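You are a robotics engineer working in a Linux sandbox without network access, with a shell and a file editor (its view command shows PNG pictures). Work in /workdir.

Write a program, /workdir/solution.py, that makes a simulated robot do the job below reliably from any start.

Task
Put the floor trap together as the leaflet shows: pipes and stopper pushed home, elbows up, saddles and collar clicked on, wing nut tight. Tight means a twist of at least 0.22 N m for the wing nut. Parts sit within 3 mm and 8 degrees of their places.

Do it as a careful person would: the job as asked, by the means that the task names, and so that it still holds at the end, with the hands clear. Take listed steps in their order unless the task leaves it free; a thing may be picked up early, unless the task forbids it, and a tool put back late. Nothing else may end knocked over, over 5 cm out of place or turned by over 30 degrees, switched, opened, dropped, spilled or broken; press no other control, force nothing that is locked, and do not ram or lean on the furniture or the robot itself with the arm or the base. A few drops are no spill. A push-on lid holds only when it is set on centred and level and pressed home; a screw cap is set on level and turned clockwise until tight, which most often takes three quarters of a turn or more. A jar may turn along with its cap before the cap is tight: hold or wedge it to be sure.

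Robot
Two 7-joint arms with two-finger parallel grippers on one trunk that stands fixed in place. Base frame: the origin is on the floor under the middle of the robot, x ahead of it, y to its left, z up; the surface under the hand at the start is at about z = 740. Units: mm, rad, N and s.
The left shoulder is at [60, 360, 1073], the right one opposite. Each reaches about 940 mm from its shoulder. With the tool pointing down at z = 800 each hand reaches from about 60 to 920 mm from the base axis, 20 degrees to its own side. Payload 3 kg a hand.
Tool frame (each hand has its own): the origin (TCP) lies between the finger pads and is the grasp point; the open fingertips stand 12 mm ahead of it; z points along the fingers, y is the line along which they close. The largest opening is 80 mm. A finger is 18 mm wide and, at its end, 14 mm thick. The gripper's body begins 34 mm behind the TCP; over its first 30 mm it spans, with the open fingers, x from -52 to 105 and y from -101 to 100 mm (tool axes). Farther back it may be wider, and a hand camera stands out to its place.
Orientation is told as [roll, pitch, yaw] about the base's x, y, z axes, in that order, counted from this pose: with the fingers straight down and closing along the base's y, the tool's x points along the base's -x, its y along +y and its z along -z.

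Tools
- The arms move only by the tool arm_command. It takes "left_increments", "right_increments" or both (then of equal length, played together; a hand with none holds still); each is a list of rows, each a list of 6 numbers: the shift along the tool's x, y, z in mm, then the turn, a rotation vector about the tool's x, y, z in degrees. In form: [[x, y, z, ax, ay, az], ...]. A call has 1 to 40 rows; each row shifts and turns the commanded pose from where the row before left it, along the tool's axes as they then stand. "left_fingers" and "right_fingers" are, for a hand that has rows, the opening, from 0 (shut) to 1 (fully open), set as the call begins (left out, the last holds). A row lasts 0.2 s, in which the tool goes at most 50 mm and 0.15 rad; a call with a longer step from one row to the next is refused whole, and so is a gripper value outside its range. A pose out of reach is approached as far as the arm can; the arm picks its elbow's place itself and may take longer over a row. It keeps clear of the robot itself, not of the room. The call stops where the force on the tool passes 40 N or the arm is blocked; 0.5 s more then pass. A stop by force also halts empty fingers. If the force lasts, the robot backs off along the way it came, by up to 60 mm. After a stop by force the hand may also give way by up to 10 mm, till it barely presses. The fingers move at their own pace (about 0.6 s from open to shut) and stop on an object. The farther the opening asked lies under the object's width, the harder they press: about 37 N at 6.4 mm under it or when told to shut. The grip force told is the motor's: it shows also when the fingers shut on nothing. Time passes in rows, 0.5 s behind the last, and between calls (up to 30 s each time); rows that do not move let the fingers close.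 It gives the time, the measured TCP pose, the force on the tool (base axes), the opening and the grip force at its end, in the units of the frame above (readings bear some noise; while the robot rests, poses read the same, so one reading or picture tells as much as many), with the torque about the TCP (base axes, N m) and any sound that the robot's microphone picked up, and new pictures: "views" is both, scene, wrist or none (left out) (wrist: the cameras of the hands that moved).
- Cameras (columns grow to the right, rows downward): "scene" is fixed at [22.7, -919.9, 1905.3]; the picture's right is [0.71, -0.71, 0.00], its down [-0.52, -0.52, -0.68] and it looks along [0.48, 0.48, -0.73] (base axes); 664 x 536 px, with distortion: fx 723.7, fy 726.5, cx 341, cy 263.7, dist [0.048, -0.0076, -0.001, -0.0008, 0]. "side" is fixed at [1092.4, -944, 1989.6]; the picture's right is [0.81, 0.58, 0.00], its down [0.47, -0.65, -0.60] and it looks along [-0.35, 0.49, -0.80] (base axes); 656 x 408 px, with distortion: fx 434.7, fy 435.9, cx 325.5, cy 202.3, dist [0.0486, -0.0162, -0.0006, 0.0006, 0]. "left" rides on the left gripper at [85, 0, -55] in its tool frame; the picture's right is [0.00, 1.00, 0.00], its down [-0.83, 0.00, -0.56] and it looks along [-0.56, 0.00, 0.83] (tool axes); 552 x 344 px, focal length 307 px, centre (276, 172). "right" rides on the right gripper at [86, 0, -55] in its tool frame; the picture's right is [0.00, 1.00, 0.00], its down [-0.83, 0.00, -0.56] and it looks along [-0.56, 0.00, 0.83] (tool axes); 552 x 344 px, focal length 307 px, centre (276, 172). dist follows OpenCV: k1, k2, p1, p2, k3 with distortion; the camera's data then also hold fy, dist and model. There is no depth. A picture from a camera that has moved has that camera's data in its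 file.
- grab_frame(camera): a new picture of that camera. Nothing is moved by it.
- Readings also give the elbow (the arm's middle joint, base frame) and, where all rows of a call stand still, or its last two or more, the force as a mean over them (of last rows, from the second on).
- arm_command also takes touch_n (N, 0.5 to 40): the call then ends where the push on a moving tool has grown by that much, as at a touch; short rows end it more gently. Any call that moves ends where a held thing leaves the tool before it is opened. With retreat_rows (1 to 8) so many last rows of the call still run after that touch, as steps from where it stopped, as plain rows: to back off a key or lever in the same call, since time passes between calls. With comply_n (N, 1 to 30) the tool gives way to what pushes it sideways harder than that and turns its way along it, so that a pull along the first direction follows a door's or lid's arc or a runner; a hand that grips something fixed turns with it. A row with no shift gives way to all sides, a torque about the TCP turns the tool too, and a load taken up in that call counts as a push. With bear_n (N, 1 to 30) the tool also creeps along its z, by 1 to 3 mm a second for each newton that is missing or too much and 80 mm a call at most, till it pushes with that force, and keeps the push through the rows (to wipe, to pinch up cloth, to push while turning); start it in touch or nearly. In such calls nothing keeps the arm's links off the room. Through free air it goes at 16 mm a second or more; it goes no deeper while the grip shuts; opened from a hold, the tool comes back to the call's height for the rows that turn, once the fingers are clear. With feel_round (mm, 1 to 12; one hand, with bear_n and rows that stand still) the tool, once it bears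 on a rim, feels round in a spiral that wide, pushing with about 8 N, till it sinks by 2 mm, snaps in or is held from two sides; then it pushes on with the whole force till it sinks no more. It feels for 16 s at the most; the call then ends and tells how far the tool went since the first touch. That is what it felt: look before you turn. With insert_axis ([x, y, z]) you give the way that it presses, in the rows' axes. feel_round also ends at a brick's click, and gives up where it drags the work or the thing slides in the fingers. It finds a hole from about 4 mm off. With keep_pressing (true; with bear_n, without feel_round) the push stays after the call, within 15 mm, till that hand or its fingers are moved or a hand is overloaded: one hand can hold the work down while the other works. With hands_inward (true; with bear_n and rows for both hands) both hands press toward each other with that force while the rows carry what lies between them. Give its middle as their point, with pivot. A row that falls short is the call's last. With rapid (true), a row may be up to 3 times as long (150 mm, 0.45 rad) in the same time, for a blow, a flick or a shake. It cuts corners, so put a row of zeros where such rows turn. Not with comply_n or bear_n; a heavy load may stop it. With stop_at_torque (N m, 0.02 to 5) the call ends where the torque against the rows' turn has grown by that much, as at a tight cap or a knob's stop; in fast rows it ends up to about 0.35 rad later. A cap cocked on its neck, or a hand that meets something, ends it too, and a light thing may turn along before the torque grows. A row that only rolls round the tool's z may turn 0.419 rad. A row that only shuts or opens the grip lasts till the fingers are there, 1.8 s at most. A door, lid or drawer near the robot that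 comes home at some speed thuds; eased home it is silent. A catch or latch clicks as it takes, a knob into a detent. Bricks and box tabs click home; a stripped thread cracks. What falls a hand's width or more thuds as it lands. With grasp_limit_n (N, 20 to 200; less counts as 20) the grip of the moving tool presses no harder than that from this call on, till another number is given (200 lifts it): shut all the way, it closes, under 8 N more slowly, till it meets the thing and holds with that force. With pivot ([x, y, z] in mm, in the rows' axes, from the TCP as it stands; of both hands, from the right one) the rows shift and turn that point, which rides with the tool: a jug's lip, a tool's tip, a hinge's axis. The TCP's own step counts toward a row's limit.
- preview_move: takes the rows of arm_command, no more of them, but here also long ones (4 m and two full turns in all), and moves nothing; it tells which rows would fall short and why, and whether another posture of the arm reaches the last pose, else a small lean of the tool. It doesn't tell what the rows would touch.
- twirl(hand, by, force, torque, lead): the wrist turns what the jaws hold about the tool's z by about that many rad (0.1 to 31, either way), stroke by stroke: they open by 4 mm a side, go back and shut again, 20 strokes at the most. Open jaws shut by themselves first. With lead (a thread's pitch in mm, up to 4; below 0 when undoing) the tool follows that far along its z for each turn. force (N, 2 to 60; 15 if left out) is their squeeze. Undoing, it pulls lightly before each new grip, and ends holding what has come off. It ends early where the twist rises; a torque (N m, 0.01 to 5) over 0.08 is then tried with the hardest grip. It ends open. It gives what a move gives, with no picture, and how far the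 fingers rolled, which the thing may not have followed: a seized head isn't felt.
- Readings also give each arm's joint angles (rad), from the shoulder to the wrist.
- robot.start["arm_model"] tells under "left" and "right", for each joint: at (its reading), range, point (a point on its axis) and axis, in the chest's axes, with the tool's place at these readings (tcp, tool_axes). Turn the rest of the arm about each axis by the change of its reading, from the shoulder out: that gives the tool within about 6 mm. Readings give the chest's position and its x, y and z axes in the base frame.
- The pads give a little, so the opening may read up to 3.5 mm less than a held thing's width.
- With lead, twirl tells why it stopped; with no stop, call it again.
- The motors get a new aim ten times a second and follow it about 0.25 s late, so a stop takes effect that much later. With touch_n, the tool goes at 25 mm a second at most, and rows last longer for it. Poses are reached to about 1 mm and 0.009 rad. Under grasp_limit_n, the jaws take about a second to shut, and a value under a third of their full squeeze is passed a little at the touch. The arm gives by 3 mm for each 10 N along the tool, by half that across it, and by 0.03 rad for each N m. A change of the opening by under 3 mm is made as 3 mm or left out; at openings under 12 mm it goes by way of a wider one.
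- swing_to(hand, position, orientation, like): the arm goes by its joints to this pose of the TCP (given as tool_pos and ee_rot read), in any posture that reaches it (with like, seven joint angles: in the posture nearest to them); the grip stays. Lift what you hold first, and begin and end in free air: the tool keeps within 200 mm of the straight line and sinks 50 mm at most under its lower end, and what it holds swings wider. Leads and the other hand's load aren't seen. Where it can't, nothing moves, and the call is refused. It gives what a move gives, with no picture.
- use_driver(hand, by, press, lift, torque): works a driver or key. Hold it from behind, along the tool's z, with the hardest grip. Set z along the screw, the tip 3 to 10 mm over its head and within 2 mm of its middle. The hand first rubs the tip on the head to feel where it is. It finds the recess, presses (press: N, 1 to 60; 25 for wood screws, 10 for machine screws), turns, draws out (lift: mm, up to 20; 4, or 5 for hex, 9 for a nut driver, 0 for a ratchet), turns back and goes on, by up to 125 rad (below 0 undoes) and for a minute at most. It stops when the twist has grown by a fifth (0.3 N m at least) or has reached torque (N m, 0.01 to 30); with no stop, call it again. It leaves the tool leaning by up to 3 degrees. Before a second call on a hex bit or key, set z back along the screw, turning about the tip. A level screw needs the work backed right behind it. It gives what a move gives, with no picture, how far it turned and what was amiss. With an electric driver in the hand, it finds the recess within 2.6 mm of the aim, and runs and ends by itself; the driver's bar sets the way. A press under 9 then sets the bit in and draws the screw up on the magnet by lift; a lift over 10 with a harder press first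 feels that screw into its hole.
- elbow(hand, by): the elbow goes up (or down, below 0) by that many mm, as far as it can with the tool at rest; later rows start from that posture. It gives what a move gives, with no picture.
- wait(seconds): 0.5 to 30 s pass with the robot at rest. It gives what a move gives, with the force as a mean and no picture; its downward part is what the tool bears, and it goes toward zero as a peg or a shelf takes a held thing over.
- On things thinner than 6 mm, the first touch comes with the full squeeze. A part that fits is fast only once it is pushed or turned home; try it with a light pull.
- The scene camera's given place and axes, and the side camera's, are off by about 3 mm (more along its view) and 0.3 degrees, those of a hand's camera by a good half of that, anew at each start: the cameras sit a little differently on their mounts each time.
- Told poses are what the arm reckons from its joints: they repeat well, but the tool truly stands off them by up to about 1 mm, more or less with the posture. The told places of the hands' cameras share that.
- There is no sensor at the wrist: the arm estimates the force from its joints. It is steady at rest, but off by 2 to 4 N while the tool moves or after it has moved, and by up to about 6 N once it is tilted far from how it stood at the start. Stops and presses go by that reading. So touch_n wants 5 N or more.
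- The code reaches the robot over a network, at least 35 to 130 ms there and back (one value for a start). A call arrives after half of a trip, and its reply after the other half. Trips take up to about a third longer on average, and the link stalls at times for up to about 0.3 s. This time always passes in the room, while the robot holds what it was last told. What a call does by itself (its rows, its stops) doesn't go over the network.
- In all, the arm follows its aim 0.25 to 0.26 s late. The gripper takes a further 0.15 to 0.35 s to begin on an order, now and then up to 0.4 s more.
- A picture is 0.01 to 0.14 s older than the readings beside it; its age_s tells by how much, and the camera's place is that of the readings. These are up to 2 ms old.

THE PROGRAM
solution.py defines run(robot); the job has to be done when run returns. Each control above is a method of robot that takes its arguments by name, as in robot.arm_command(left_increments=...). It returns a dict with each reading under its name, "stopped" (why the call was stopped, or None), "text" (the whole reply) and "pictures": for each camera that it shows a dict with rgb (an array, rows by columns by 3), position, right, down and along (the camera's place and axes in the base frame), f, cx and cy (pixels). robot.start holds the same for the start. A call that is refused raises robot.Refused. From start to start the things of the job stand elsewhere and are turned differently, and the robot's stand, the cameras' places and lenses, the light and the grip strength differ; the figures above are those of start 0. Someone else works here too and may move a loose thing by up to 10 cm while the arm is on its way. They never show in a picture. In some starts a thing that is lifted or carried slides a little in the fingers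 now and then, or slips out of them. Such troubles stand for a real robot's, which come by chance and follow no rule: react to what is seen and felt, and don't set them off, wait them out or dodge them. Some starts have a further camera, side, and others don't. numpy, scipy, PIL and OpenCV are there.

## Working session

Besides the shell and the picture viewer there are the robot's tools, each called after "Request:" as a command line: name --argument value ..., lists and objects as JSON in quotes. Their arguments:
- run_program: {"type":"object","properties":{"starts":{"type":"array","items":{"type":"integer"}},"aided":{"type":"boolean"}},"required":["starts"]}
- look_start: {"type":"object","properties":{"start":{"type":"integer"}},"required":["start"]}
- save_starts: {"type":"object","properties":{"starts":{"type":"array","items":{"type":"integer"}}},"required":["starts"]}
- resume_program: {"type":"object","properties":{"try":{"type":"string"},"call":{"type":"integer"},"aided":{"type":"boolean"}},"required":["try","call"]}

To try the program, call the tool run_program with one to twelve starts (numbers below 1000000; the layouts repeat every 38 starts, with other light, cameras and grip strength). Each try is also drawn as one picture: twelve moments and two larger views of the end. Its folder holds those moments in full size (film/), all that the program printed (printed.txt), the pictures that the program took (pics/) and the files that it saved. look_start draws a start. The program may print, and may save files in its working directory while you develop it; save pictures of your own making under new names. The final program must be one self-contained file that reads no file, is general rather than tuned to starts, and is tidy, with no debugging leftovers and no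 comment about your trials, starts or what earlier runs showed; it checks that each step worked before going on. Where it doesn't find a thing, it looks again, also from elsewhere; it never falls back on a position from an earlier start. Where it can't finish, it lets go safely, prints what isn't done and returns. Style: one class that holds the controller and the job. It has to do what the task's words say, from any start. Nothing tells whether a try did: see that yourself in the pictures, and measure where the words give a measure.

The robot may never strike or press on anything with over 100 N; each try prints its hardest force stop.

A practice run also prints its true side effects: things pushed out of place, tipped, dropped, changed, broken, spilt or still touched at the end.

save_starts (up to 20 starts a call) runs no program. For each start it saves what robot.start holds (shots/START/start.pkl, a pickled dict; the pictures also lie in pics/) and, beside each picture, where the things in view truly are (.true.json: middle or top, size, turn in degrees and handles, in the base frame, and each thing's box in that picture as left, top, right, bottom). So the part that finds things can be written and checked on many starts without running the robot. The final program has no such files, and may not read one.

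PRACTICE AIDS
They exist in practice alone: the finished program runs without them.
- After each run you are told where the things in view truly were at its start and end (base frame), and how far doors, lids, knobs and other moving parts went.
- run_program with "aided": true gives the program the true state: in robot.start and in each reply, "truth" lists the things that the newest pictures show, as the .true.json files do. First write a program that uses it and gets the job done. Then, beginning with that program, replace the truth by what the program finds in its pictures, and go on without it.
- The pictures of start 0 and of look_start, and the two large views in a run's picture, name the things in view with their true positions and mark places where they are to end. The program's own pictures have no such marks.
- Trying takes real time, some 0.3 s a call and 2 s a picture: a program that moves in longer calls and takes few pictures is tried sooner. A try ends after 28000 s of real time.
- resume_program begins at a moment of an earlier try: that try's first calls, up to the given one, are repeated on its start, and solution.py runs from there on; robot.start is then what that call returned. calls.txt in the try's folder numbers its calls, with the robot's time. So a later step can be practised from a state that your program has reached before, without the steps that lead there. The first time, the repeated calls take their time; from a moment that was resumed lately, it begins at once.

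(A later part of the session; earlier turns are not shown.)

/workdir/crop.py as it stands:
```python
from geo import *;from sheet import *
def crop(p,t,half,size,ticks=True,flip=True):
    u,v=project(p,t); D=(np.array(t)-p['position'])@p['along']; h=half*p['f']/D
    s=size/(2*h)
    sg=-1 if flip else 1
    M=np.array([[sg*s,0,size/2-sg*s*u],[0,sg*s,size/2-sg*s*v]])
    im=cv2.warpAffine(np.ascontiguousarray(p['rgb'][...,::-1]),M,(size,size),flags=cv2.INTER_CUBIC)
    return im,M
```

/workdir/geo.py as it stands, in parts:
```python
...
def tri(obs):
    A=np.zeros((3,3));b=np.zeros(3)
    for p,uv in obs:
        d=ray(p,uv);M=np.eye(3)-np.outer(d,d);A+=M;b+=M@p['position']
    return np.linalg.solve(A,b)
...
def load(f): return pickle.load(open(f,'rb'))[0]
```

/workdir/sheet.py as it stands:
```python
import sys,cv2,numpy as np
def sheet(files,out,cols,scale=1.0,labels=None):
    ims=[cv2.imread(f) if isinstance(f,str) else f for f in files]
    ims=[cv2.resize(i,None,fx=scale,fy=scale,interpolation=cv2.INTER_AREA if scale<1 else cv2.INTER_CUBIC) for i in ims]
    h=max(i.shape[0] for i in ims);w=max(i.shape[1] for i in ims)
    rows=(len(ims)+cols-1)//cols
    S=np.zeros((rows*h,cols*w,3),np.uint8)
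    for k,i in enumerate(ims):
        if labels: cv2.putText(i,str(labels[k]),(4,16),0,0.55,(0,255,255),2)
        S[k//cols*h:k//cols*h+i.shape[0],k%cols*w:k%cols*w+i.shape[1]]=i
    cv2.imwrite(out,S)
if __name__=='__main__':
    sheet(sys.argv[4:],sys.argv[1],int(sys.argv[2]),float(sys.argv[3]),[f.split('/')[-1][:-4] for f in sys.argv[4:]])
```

View /workdir/tmp/a.png

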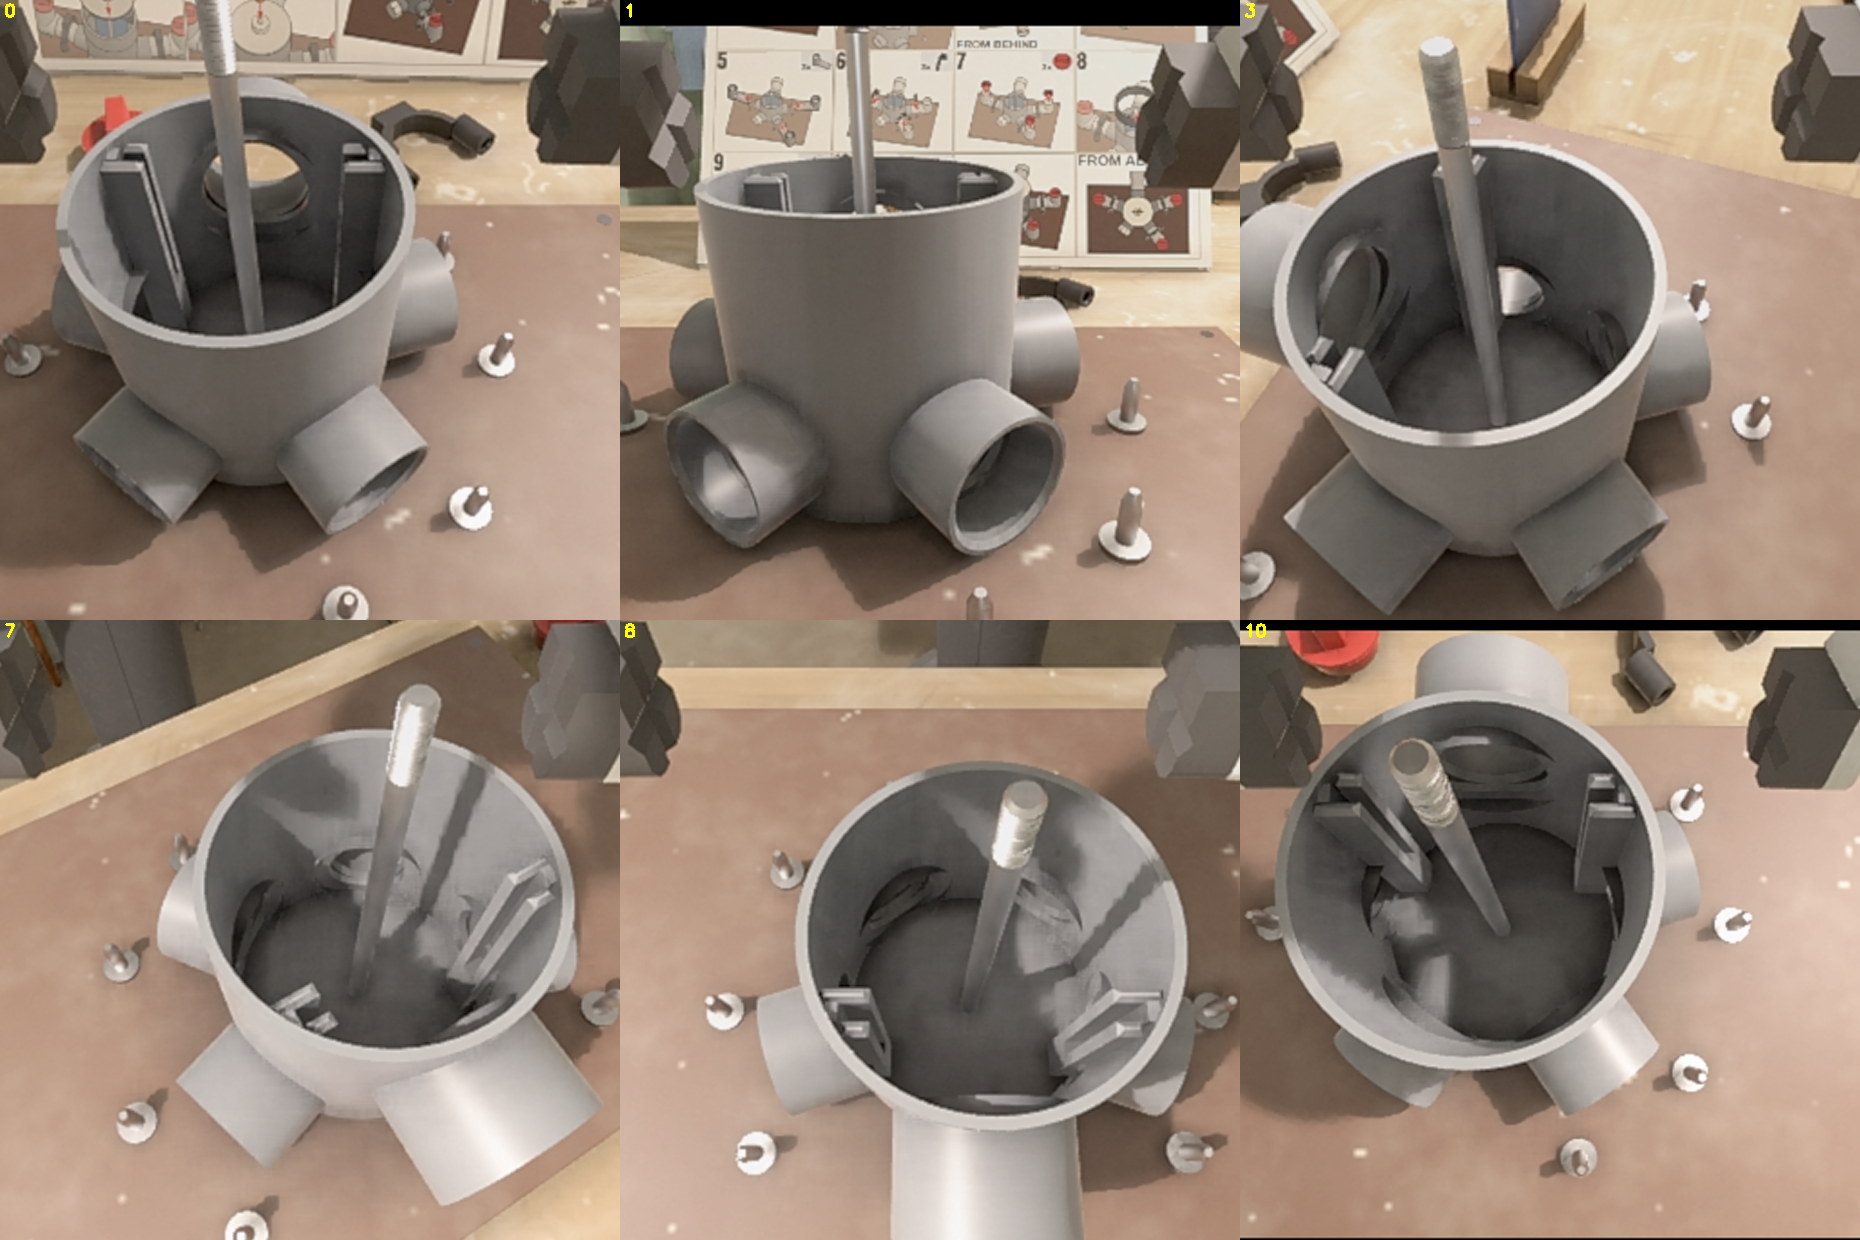

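```bash
cd /workdir; python3 -c "
from crop import *
d='runs/006_start0/'
L=[('saddle',[548,-542,748],55,4),('nut',[564,-389,750],32,4),('lid',[676,-575,752],70,2),('baffle',[782,-355,790],70,2),('collar',[939,-485,760],75,2),('branch',[571,292,777],80,4),('bung',[559,162,756],36,3),('stop',[832,193,763],42,3),('outlet',[818,295,772],75,3)]
ims=[];lab=[]
for n,t,h,k in L:
    for i in range(k): ims.append((255*(crop(load(d+f'{n}{i}.pkl'),t,h,390)[0]/255)**0.7).astype('uint8'));lab.append(n+str(i))
sheet(ims[:14],'tmp/a.png',5,1,lab[:14]);sheet(ims[14:],'tmp/b.png',5,1,lab[14:])"
```

```text
(no output)
```

View /workdir/tmp/a.png

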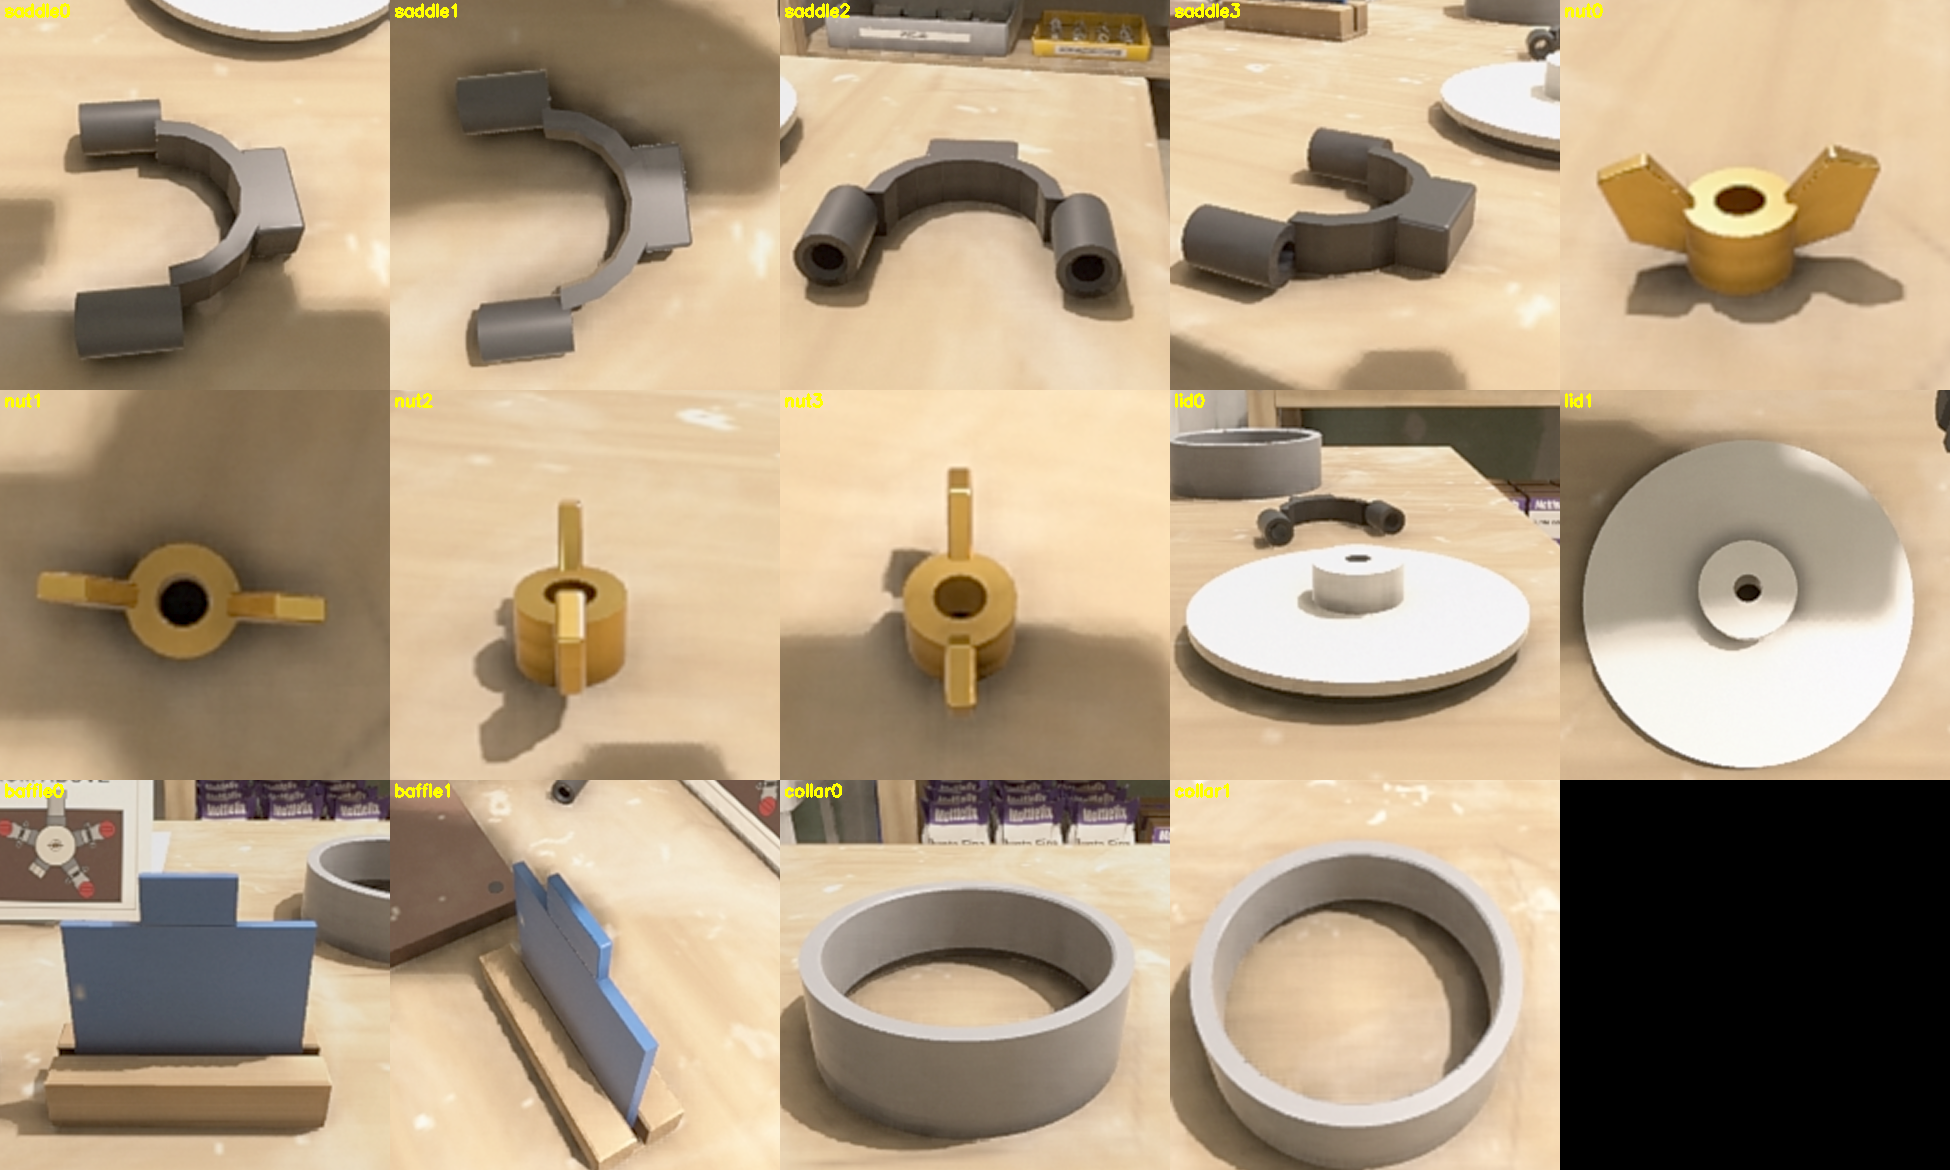

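View /workdir/tmp/b.png

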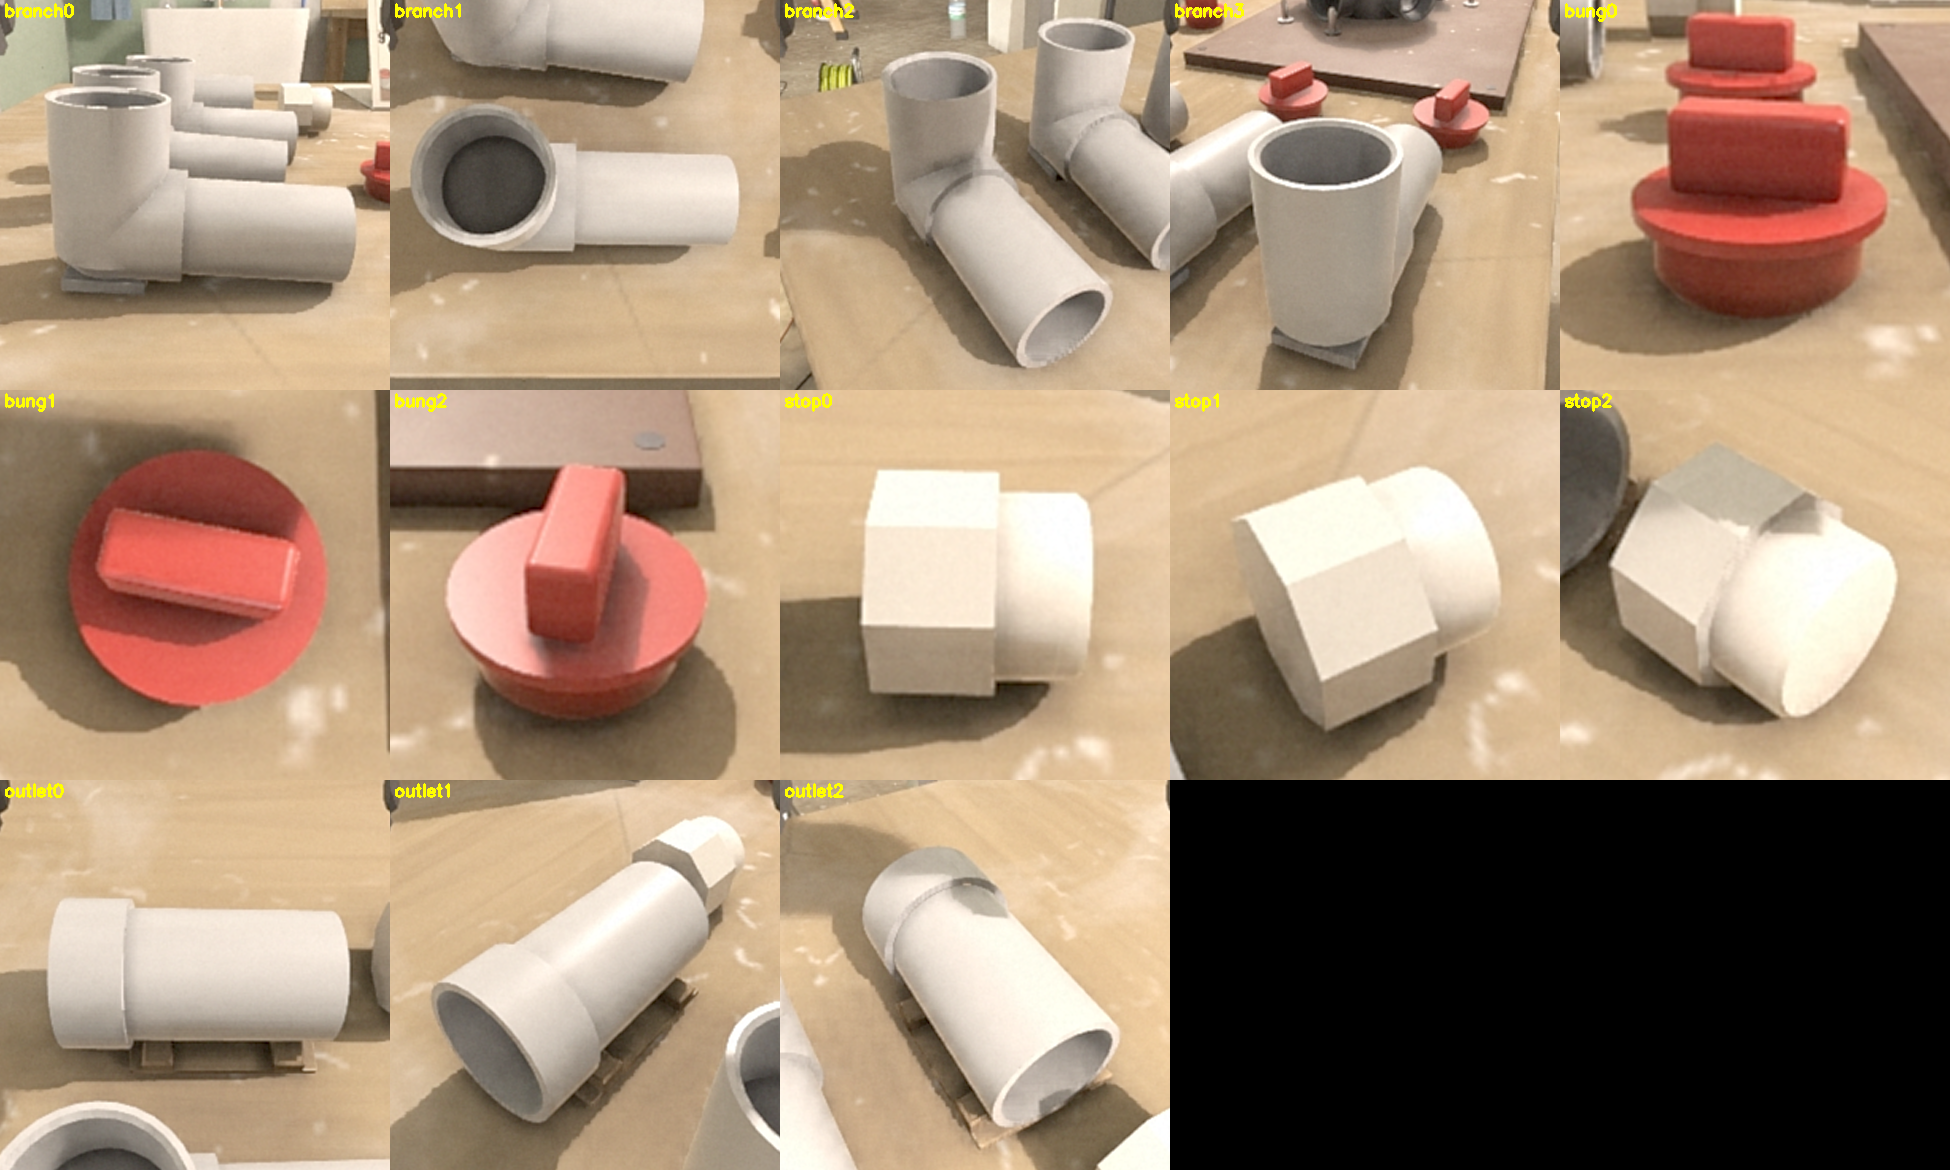

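```bash
cd /workdir; mkdir -p src; cat > src/p1_geometry.py <<'E'
from types import SimpleNamespace as Record

import cv2
import numpy as np
from scipy.spatial.transform import Rotation

# ---------------------------------------------------------------- poses (4 x 4, mm and degrees)

X, Y, Z = np.eye(3)


def shift(x=0.0, y=0.0, z=0.0):
    pose = np.eye(4)
    pose[:3, 3] = x, y, z
    return pose


def turn(axis, degrees):
    pose = np.eye(4)
    pose[:3, :3] = cv2.Rodrigues(np.radians(degrees) * np.asarray(axis, float))[0]
    return pose


def nudge(six):
    """The pose of a shift followed by a rotation vector."""
    return shift(*six[:3]) @ turn(six[3:], 1.0)


def inverse(pose):
    back = np.eye(4)
    back[:3, :3] = pose[:3, :3].T
    back[:3, 3] = -pose[:3, :3].T @ pose[:3, 3]
    return back


def difference(a, b):
    """The shift and rotation vector, in the axes of a, that lead from a to b."""
    step = inverse(a) @ b
    return np.r_[step[:3, 3], Rotation.from_matrix(step[:3, :3]).as_rotvec(degrees=True)]


def apply(pose, points):
    return points @ pose[:3, :3].T + pose[:3, 3]


def norm(v):
    return np.sqrt(np.sum(np.square(v), axis=-1))


def unit(v):
    return v / np.maximum(norm(v), 1e-9)[..., None]


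def angle(a, b):
    return np.degrees(np.arccos(np.clip(unit(a) @ unit(b), -1, 1)))


def heading(v):
    return np.degrees(np.arctan2(v[1], v[0]))


# ---------------------------------------------------------------- solids, extruded along their own z

def tube(inner, outer, low, high, at=np.eye(4)):
    return Record(at=at, back=inverse(at), low=low, high=high, inner=inner, outer=outer, corners=None)


def prism(corners, low, high, at=np.eye(4)):
    """A convex prism; the corners run counter-clockwise."""
    corners = np.array(corners, float)
    sides = unit(np.roll(corners, -1, 0) - corners)
    normals = np.c_[sides[:, 1], -sides[:, 0]]
    return Record(at=at, back=inverse(at), low=low, high=high, corners=corners,
                  normals=normals, offsets=np.sum(normals * corners, 1))


def box(x0, x1, y0, y1, low, high, at=np.eye(4)):
    return prism([(x0, y0), (x1, y0), (x1, y1), (x0, y1)], low, high, at)


def placed(solids, pose):
    return [Record(**{**vars(s), "at": pose @ s.at, "back": s.back @ inverse(pose)}) for s in solids]


def distance(solids, points):
    """The distance of each point from the nearest solid, negative inside; never too large."""
    nearest = np.full(len(points), np.inf)
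    for s in solids:
        p = apply(s.back, points)
        along = np.maximum(s.low - p[:, 2], p[:, 2] - s.high)
        if s.corners is None:
            radius = np.hypot(p[:, 0], p[:, 1])
            across = np.maximum(radius - s.outer, s.inner - radius) if s.inner else radius - s.outer
        else:
            across = (p[:, :2] @ s.normals.T - s.offsets).max(1)
        outside = np.hypot(np.maximum(along, 0), np.maximum(across, 0))
        nearest = np.minimum(nearest, outside + np.minimum(np.maximum(along, across), 0))
    return nearest


def first_hit(solids, eye, rays, shrink=0.0):
    """How many ray lengths from the eye each ray first meets a solid."""
    nearest = np.full(len(rays), np.inf)
    for s in solids:
        o, d = apply(s.back, eye), rays @ s.at[:3, :3] + 1e-9
        ends = (s.low + shrink - o[2]) / d[:, 2], (s.high - shrink - o[2]) / d[:, 2]
        enter, leave = np.maximum(np.minimum(*ends), 0), np.maximum(*ends)
        if s.corners is None:
            a, b, c = d[:, 0] ** 2 + d[:, 1] ** 2, d[:, :2] @ o[:2], o[:2] @ o[:2]
            half = np.sqrt(np.maximum(b * b - a * (c - (s.outer - shrink) ** 2), 0))
            enter, leave = np.maximum(enter, (-b - half) / a), np.minimum(leave, (-b + half) / a)
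            if s.inner:
                half = np.sqrt(np.maximum(b * b - a * (c - (s.inner + shrink) ** 2), 0))
                enter = np.where(np.abs(enter * a + b) < half, (-b + half) / a, enter)
        else:
            rate = d[:, :2] @ s.normals.T + 1e-12
            cross = (s.offsets - shrink - s.normals @ o[:2]) / rate
            enter = np.maximum(enter, np.where(rate < 0, cross, 0).max(1))
            leave = np.minimum(leave, np.where(rate > 0, cross, np.inf).min(1))
        nearest = np.where(enter < leave, np.minimum(nearest, enter), nearest)
    return nearest


def outline(solids, eye, spacing):
    """Points and tangents along the edges and the limbs that the solids show to an eye."""
    points, tangents = [], []
    for s in solids:
        lines, own, ways = [], [], []
        if s.corners is None:
            for radius in filter(None, (s.inner, s.outer)):
                a = np.linspace(0, 2 * np.pi, max(8, int(2 * np.pi * radius / spacing)), endpoint=False)
                for z in (s.low, s.high):
                    own.append(np.c_[radius * np.cos(a), radius * np.sin(a), 0 * a + z])
                    ways.append(np.c_[-np.sin(a), np.cos(a), 0 * a])
            o = apply(s.back, eye)
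            a = np.arctan2(o[1], o[0]) + np.array([1, -1]) * np.arccos(min(1, s.outer / (norm(o[:2]) + 1e-9)))
            posts = s.outer * np.c_[np.cos(a), np.sin(a)]
        else:
            posts = s.corners
            lines = [((*a, z), (*b, z)) for a, b in zip(posts, np.roll(posts, -1, 0)) for z in (s.low, s.high)]
        for a, b in np.array(lines + [((*p, s.low), (*p, s.high)) for p in posts]):
            count = int(norm(b - a) / spacing + 0.3)
            own.append(a + np.outer((np.arange(count) + 0.5) / max(count, 1), b - a))
            ways.append(np.tile(unit(b - a), (count, 1)))
        points.append(apply(s.at, np.vstack(own)))
        tangents.append(np.vstack(ways) @ s.at[:3, :3].T)
    return np.vstack(points), np.vstack(tangents)
E
cat > meas.py <<'E'
# dev only: measures dimensions by fitting parametrised solids to pictures
import sys,pickle; sys.path.insert(0,'src')
from p1_geometry import *
import p1_geometry as G
from scipy.optimize import least_squares
from sheet import sheet
np.set_printoptions(precision=2,suppress=True,linewidth=200)
R0=np.diag([-1.,1,-1])
def view(f,h=None):
    p,last,_=pickle.load(open(f,'rb'))
    T=np.eye(4);T[:3,:3]=Rotation.from_matrix(np.array([p['right'],p['down'],p['along']]).T).as_matrix();T[:3,3]=p['position']
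    if h is None: h=min(('left','right'),key=lambda h:abs(norm(np.array(last[h+'_tool_pos'])-p['position'])-101))
    tool=np.eye(4);tool[:3,:3]=Rotation.from_euler('xyz',last[h+'_ee_rot']).as_matrix()@R0;tool[:3,3]=last[h+'_tool_pos']
    return Record(T=T,f=p['f'],c=np.array([p['cx'],p['cy']]),img=p['rgb'].astype(np.float32),rgb=p['rgb'],h=h,tool=tool,w=last[h+'_gripper_width'])
def proj(v,T,P):
    q=apply(inverse(T),P); return v.c+v.f*q[:,:2]/np.maximum(q[:,2:],1)
def fixed_outline(solids,eye,nc=64,nl=10):
    P=[];D=[]
    for s in solids:
        lines,own,ways=[],[],[]
        if s.corners is None:
            for radius in filter(None,(s.inner,s.outer)):
                a=np.linspace(0,2*np.pi,nc if round(s.outer)>12 else nc//3,endpoint=False)
                for z in (s.low,s.high):
                    own.append(np.c_[radius*np.cos(a),radius*np.sin(a),0*a+z]);ways.append(np.c_[-np.sin(a),np.cos(a),0*a])
            o=apply(s.back,eye);a=np.arctan2(o[1],o[0])+np.array([1,-1])*np.arccos(min(1,s.outer/(norm(o[:2])+1e-9)))
            posts=s.outer*np.c_[np.cos(a),np.sin(a)]
        else:
            posts=s.corners;lines=[((*a,z),(*b,z)) for a,b in zip(posts,np.roll(posts,-1,0)) for z in (s.low,s.high)]
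        for a,b in np.array(lines+[((*p,s.low),(*p,s.high)) for p in posts]):
            own.append(a+np.outer((np.arange(nl)+.5)/nl,b-a));ways.append(np.tile(unit(b-a),(nl,1)))
        P.append(apply(s.at,np.vstack(own)));D.append(np.vstack(ways)@s.at[:3,:3].T)
    return np.vstack(P),np.vstack(D)
def search(v,uv,n,R):
    s=np.arange(-R-1,R+1.01,.5);t=np.c_[-n[:,1],n[:,0]]
    acc=0
    for k in (-1,0,1):
        g=(uv[:,None]+k*t[:,None]+s[None,:,None]*n[:,None]).astype(np.float32)
        acc=acc+cv2.remap(v.img,g[...,0],g[...,1],cv2.INTER_CUBIC,borderMode=cv2.BORDER_REPLICATE)/3
    g=norm(acc[:,2:]-acc[:,:-2]);s=s[1:-1]
    pk=(g[:,1:-1]>=g[:,2:])&(g[:,1:-1]>g[:,:-2])
    sc=pk*g[:,1:-1]/(g[:,1:-1]+15)*np.exp(-.5*(s[1:-1]/(.6*R))**2)
    j=sc.argmax(1)+1;i=np.arange(len(g));a,b,c=g[i,j-1],g[i,j],g[i,j+1]
    return s[j]+.5*np.clip(.5*(a-c)/np.minimum(a-2*b+c,-1e-6),-1,1),(sc.max(1)>0)*(b>5)*b/(b+15)
def camT(v,p):
    return v.T@nudge([p.get(v.h[0]+k,0) for k in ('cx','cy','cz','ca','cb','cc')])
def visible(v,T,solids,P,fingers=True):
    eye=T[:3,3];uv=proj(v,T,P)
    ok=(first_hit(solids,eye,P-eye,.15)>1-.3/norm(P-eye))&(uv>4).all(1)&(uv<[547,339]).all(1)
    if fingers: ok&=~((uv[:,1]>250)&(abs(uv[:,0]-276)>110))
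    return ok,uv
def fit(model,p,free,views,Rs=(6,4,3,2,2),fingers=True,sig={}):
    p=dict(p)
    for k in free: p.setdefault(k,0.)
    p0=dict(p)
    for R in Rs:
        M=[]
        for v in views:
            S=model(Record(**p),v);T=camT(v,p);P,D=fixed_outline(S,T[:3,3]);ok,uv=visible(v,T,S,P,fingers)
            t=unit(proj(v,T,P+.1*D)-uv);n=np.c_[t[:,1],-t[:,0]]
            idx=np.flatnonzero(ok);d,w=search(v,uv[idx],n[idx],R)
            M.append((idx,n[idx],uv[idx]+d[:,None]*n[idx],w))
        def res(x,raw=False):
            q={**p,**dict(zip(free,x))};out=[]
            for v,(idx,n,tg,w) in zip(views,M):
                T=camT(v,q);P,_=fixed_outline(model(Record(**q),v),T[:3,3])
                r=((proj(v,T,P[idx])-tg)*n).sum(1)
                out.append(r[w>.3] if raw else r*np.sqrt(w))
            return np.concatenate(out) if raw else np.r_[np.concatenate(out),[(q[k]-p0[k])/sig.get(k,5)*.3 for k in free]]
        x=np.array([p[k] for k in free],float)
        for it in range(2):
            r=res(x);J=np.array([(res(x+1e-3*e)-r)/1e-3 for e in np.eye(len(x))]).T
            dx=np.zeros(len(x))
            for _ in range(8):
                w=1/(1+((r+J@dx)/(R*.25))**2);w[-len(x):]=1
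                dx=-np.linalg.solve((J.T*w)@J,(J.T*w)@r)
            x=x+dx
        p.update(zip(free,x))
    print('median res %.2f'%np.median(abs(res(x,True))),' '.join(f'{k}={p[k]:.2f}' for k in free))
    return p
def show(model,p,views,t,half,size=600,cols=3,out='tmp/a.png',flip=True):
    ims=[]
    for v in views:
        S=model(Record(**p),v);T=camT(v,p);P,D=outline(S,T[:3,3],half/50);ok,uv=visible(v,T,S,P,False)
        if t is None: u=np.array([276,172]);s=size/552
        else:
            u=proj(v,T,np.array([t],float))[0];s=size/(2*half*v.f/apply(inverse(T),np.array(t,float))[2])
        sg=-s if flip else s
        M=np.array([[sg,0,size/2-sg*u[0]],[0,sg,size/2-sg*u[1]]])
        im=cv2.warpAffine((255*(v.rgb[...,::-1]/255)**.7).astype(np.uint8),M,(size,size),flags=cv2.INTER_CUBIC)
        for q in uv[ok]@M[:,:2].T+M[:,2]: cv2.circle(im,tuple(np.round(q*8).astype(int)),8,(0,255,0),-1,cv2.LINE_AA,3)
        ims.append(im)
    sheet(ims,out,cols)
E
cat > m_trap.py <<'E'
from meas import *
import geo
d='runs/006_start0/'
V=[view(d+f't{i}.pkl') for i in range(11)]
# rough triangulation from hand-picked points of the 620 px crops
from crop import crop
def pt(*obs):
    o=[]
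    for i,x,y in obs:
        p=geo.load(d+f't{i}.pkl');M=crop(p,[682,-100,810],115,620)[1]
        o.append((p,(np.array([x%620,y%620])-M[:,2])/M[0,0]))
    return geo.tri(o)
print('rod',pt((3,1438,47),(7,419,697),(8,1025,798),(10,1411,761)))
print('pin',pt((0,497,361),(1,1126,421),(10,1732,925)),pt((0,470,509),(1,1124,541),(10,1689,1073)),pt((0,505,337),(1,1133,378)))
print('socket',pt((0,380,488),(1,1008,484)))
print('guide',pt((0,342,165),(10,1592,811),(8,868,991)))
E
python3 m_trap.py
```

```text
rod [695.05 -79.59 921.14]
pin [ 694.47 -186.44  752.04] [ 625.48 -163.55  753.03] [ 693.45 -184.44  774.15]
socket [ 626.6  -125.02  775.48]
guide [ 714.35 -113.92  849.79]
```

```bash
cd /workdir; cat > m_trap.py <<'E'
from meas import *
d='runs/006_start0/'
V=[view(d+f't{i}.pkl') for i in range(11)]
def model(p,v):
    B=shift(p.x,p.y,0)@turn(Z,p.yaw)
    S=[tube(p.ri,p.ro,p.zb,p.zr),tube(0,p.rr,p.zb,p.zt)]
    for az,pins in ((p.a1,1),(-p.a1,1),(-p.a2,1),(p.a2,0)):
        F=turn(Z,az)
        S.append(tube(p.si,p.so,45,p.sl,F@shift(0,0,p.sz)@turn(Y,90-p.slope)))
        if pins:
            for s in (1,-1):
                S+=[tube(0,p.wr,p.zb,p.wz,F@shift(p.pr,s*p.pl)),tube(0,p.prad,p.wz,p.pz,F@shift(p.pr,s*p.pl))]
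    S.append(tube(p.oi,p.oo,45,p.ol,shift(0,0,p.oz)@turn(Y,90+p.oslope)))
    S.append(box(p.bx0,p.bx1,p.by0,p.by1,740,p.zb))
    return placed(S,B)
p=dict(x=695,y=-79.6,yaw=0,ri=51,ro=55,zb=752,zr=858,rr=4,zt=921,a1=74,a2=146,si=21.5,so=23.5,sl=82,sz=775,slope=0,wr=8,wz=753,pr=103,pl=31,prad=3,pz=770,oi=26,oo=28.5,ol=88,oz=815,oslope=0,bx0=-180,bx1=90,by0=-190,by1=190)
if __name__=='__main__':
    p=fit(model,p,['x','y','zr','ri','ro'],V,(10,6,4))
    p=fit(model,p,['a1','a2','sl','sz','so','pr','pl','ol','oz','oo'],V,(12,8,6,4))
    pickle.dump(p,open('tmp/trap.pkl','wb'))
    show(model,p,[V[i] for i in (0,1,3,6,7,10)],[695,-80,815],130,620)
E
time python3 m_trap.py
```

```text
median res 1.20 x=694.77 y=-79.94 zr=855.54 ri=53.20 ro=54.54
median res 1.18 a1=73.35 a2=145.45 sl=82.07 sz=774.43 so=23.60 pr=103.50 pl=30.64 ol=88.47 oz=814.00 oo=26.05
real	0m5.913s
user	0m6.027s
sys	0m0.100s
```

View /workdir/tmp/a.png

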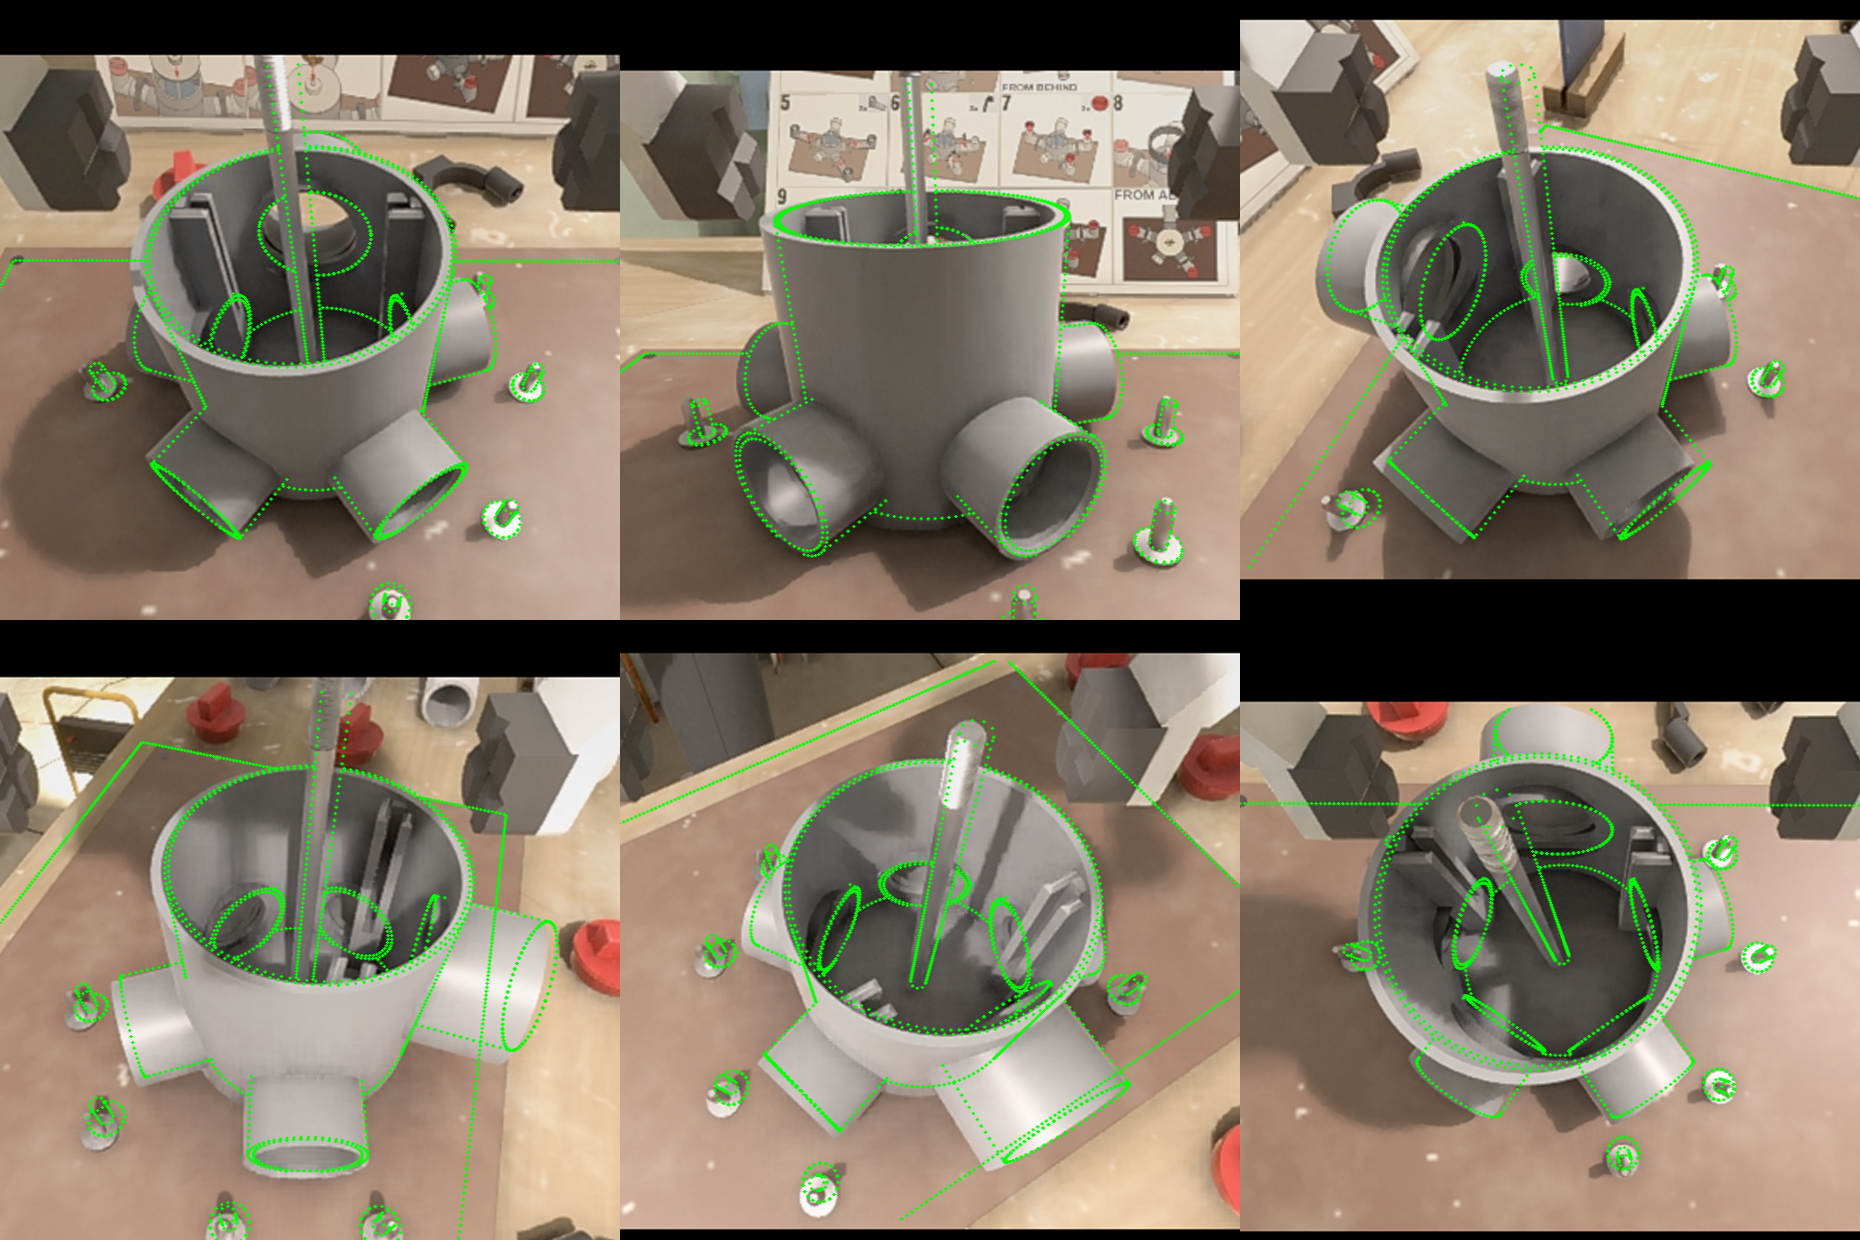

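```bash
cd /workdir; cat > m_trap2.py <<'E'
from m_trap import *
def model(p,v):
    B=shift(p.x,p.y,0)@turn(Z,p.yaw)
    S=[tube(p.ri,p.ro,p.zb,p.zr),tube(0,p.rr,p.zb,p.zt)]
    for az,pins in ((p.a1,1),(-p.a1,1),(-p.a2,1),(p.a2,0)):
        F=turn(Z,az)
        S.append(tube(p.si,p.so,52,p.sl,F@shift(p.sl,0,p.sz)@turn(Y,90-p.slope)@shift(0,0,-p.sl)))
        if pins:
            for s in (1,-1):
                S+=[tube(0,p.wr,p.zb,p.wz,F@shift(p.pr,s*p.pl)),tube(0,p.prad,p.wz,p.pz,F@shift(p.pr,s*p.pl))]
    S.append(tube(p.oi,p.oo,52,p.ol,shift(p.ol,0,p.oz)@turn(Y,90+p.oslope)@shift(0,0,-p.ol)))
    S.append(box(p.bx0,p.bx1,p.by0,p.by1,740,p.zb))
    for s in (1,-1):
        for x0,x1,y1 in ((p.g0,p.g1,48),(p.g2,p.g3,45)):
            S.append(box(x0,x1,*sorted((s*p.gy,s*y1)),760,p.gz))
    return placed(S,B)
p.update(rcx=2.5,bx1=95,bx0=-165,oo=29.5,ol=90,g0=14,g1=17.5,g2=22.5,g3=26,gy=35,gz=850)
C=['rcx','rcy','rcz','rca','rcb','rcc'];sig=dict(rca=.3,rcb=.3,rcc=.3)
if __name__=='__main__':
    p=fit(model,p,['x','y','zr']+C[:3],V,(8,6,4,3))
    p=fit(model,p,['bx0','bx1','by0','by1'],V,(25,15,8,4),sig=dict(bx0=50,by0=50,by1=50))
    A=['x','y','yaw','zr','ri','ro','zb','rr','zt','a1','a2','sl','sz','so','si','slope','pr','pl','wr','wz','prad','pz','ol','oz','oo','oslope','bx0','bx1','by0','by1','g0','g1','g2','g3','gy','gz']
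    p=fit(model,p,A+C,V,(5,4,3,3,2,2),sig=sig)
    pickle.dump(p,open('tmp/trap.pkl','wb'))
    show(model,p,[V[i] for i in (0,2,6,7,8,10)],[695,-80,815],120,620)
E
time python3 m_trap2.py
```

```text
median res 0.96 x=695.77 y=-79.88 zr=855.82 rcx=-0.37 rcy=0.66 rcz=1.30
median res 1.19 bx0=-167.71 bx1=101.88 by0=-192.39 by1=192.52
median res 0.61 x=694.88 y=-80.02 yaw=0.63 zr=856.62 ri=51.03 ro=53.52 zb=754.67 rr=4.47 zt=922.25 a1=73.07 a2=145.02 sl=80.27 sz=776.35 so=23.80 si=22.18 slope=-2.40 pr=102.44 pl=30.66 wr=7.39 wz=754.93 prad=2.53 pz=772.75 ol=92.28 oz=814.08 oo=29.46 oslope=-2.05 bx0=-163.02 bx1=101.45 by0=-191.73 by1=191.79 g0=16.16 g1=18.55 g2=25.60 g3=25.85 gy=35.03 gz=852.04 rcx=-1.41 rcy=2.08 rcz=3.32 rca=-0.04 rcb=-0.14 rcc=-0.41
real	0m31.700s
user	0m33.094s
sys	0m0.160s
```

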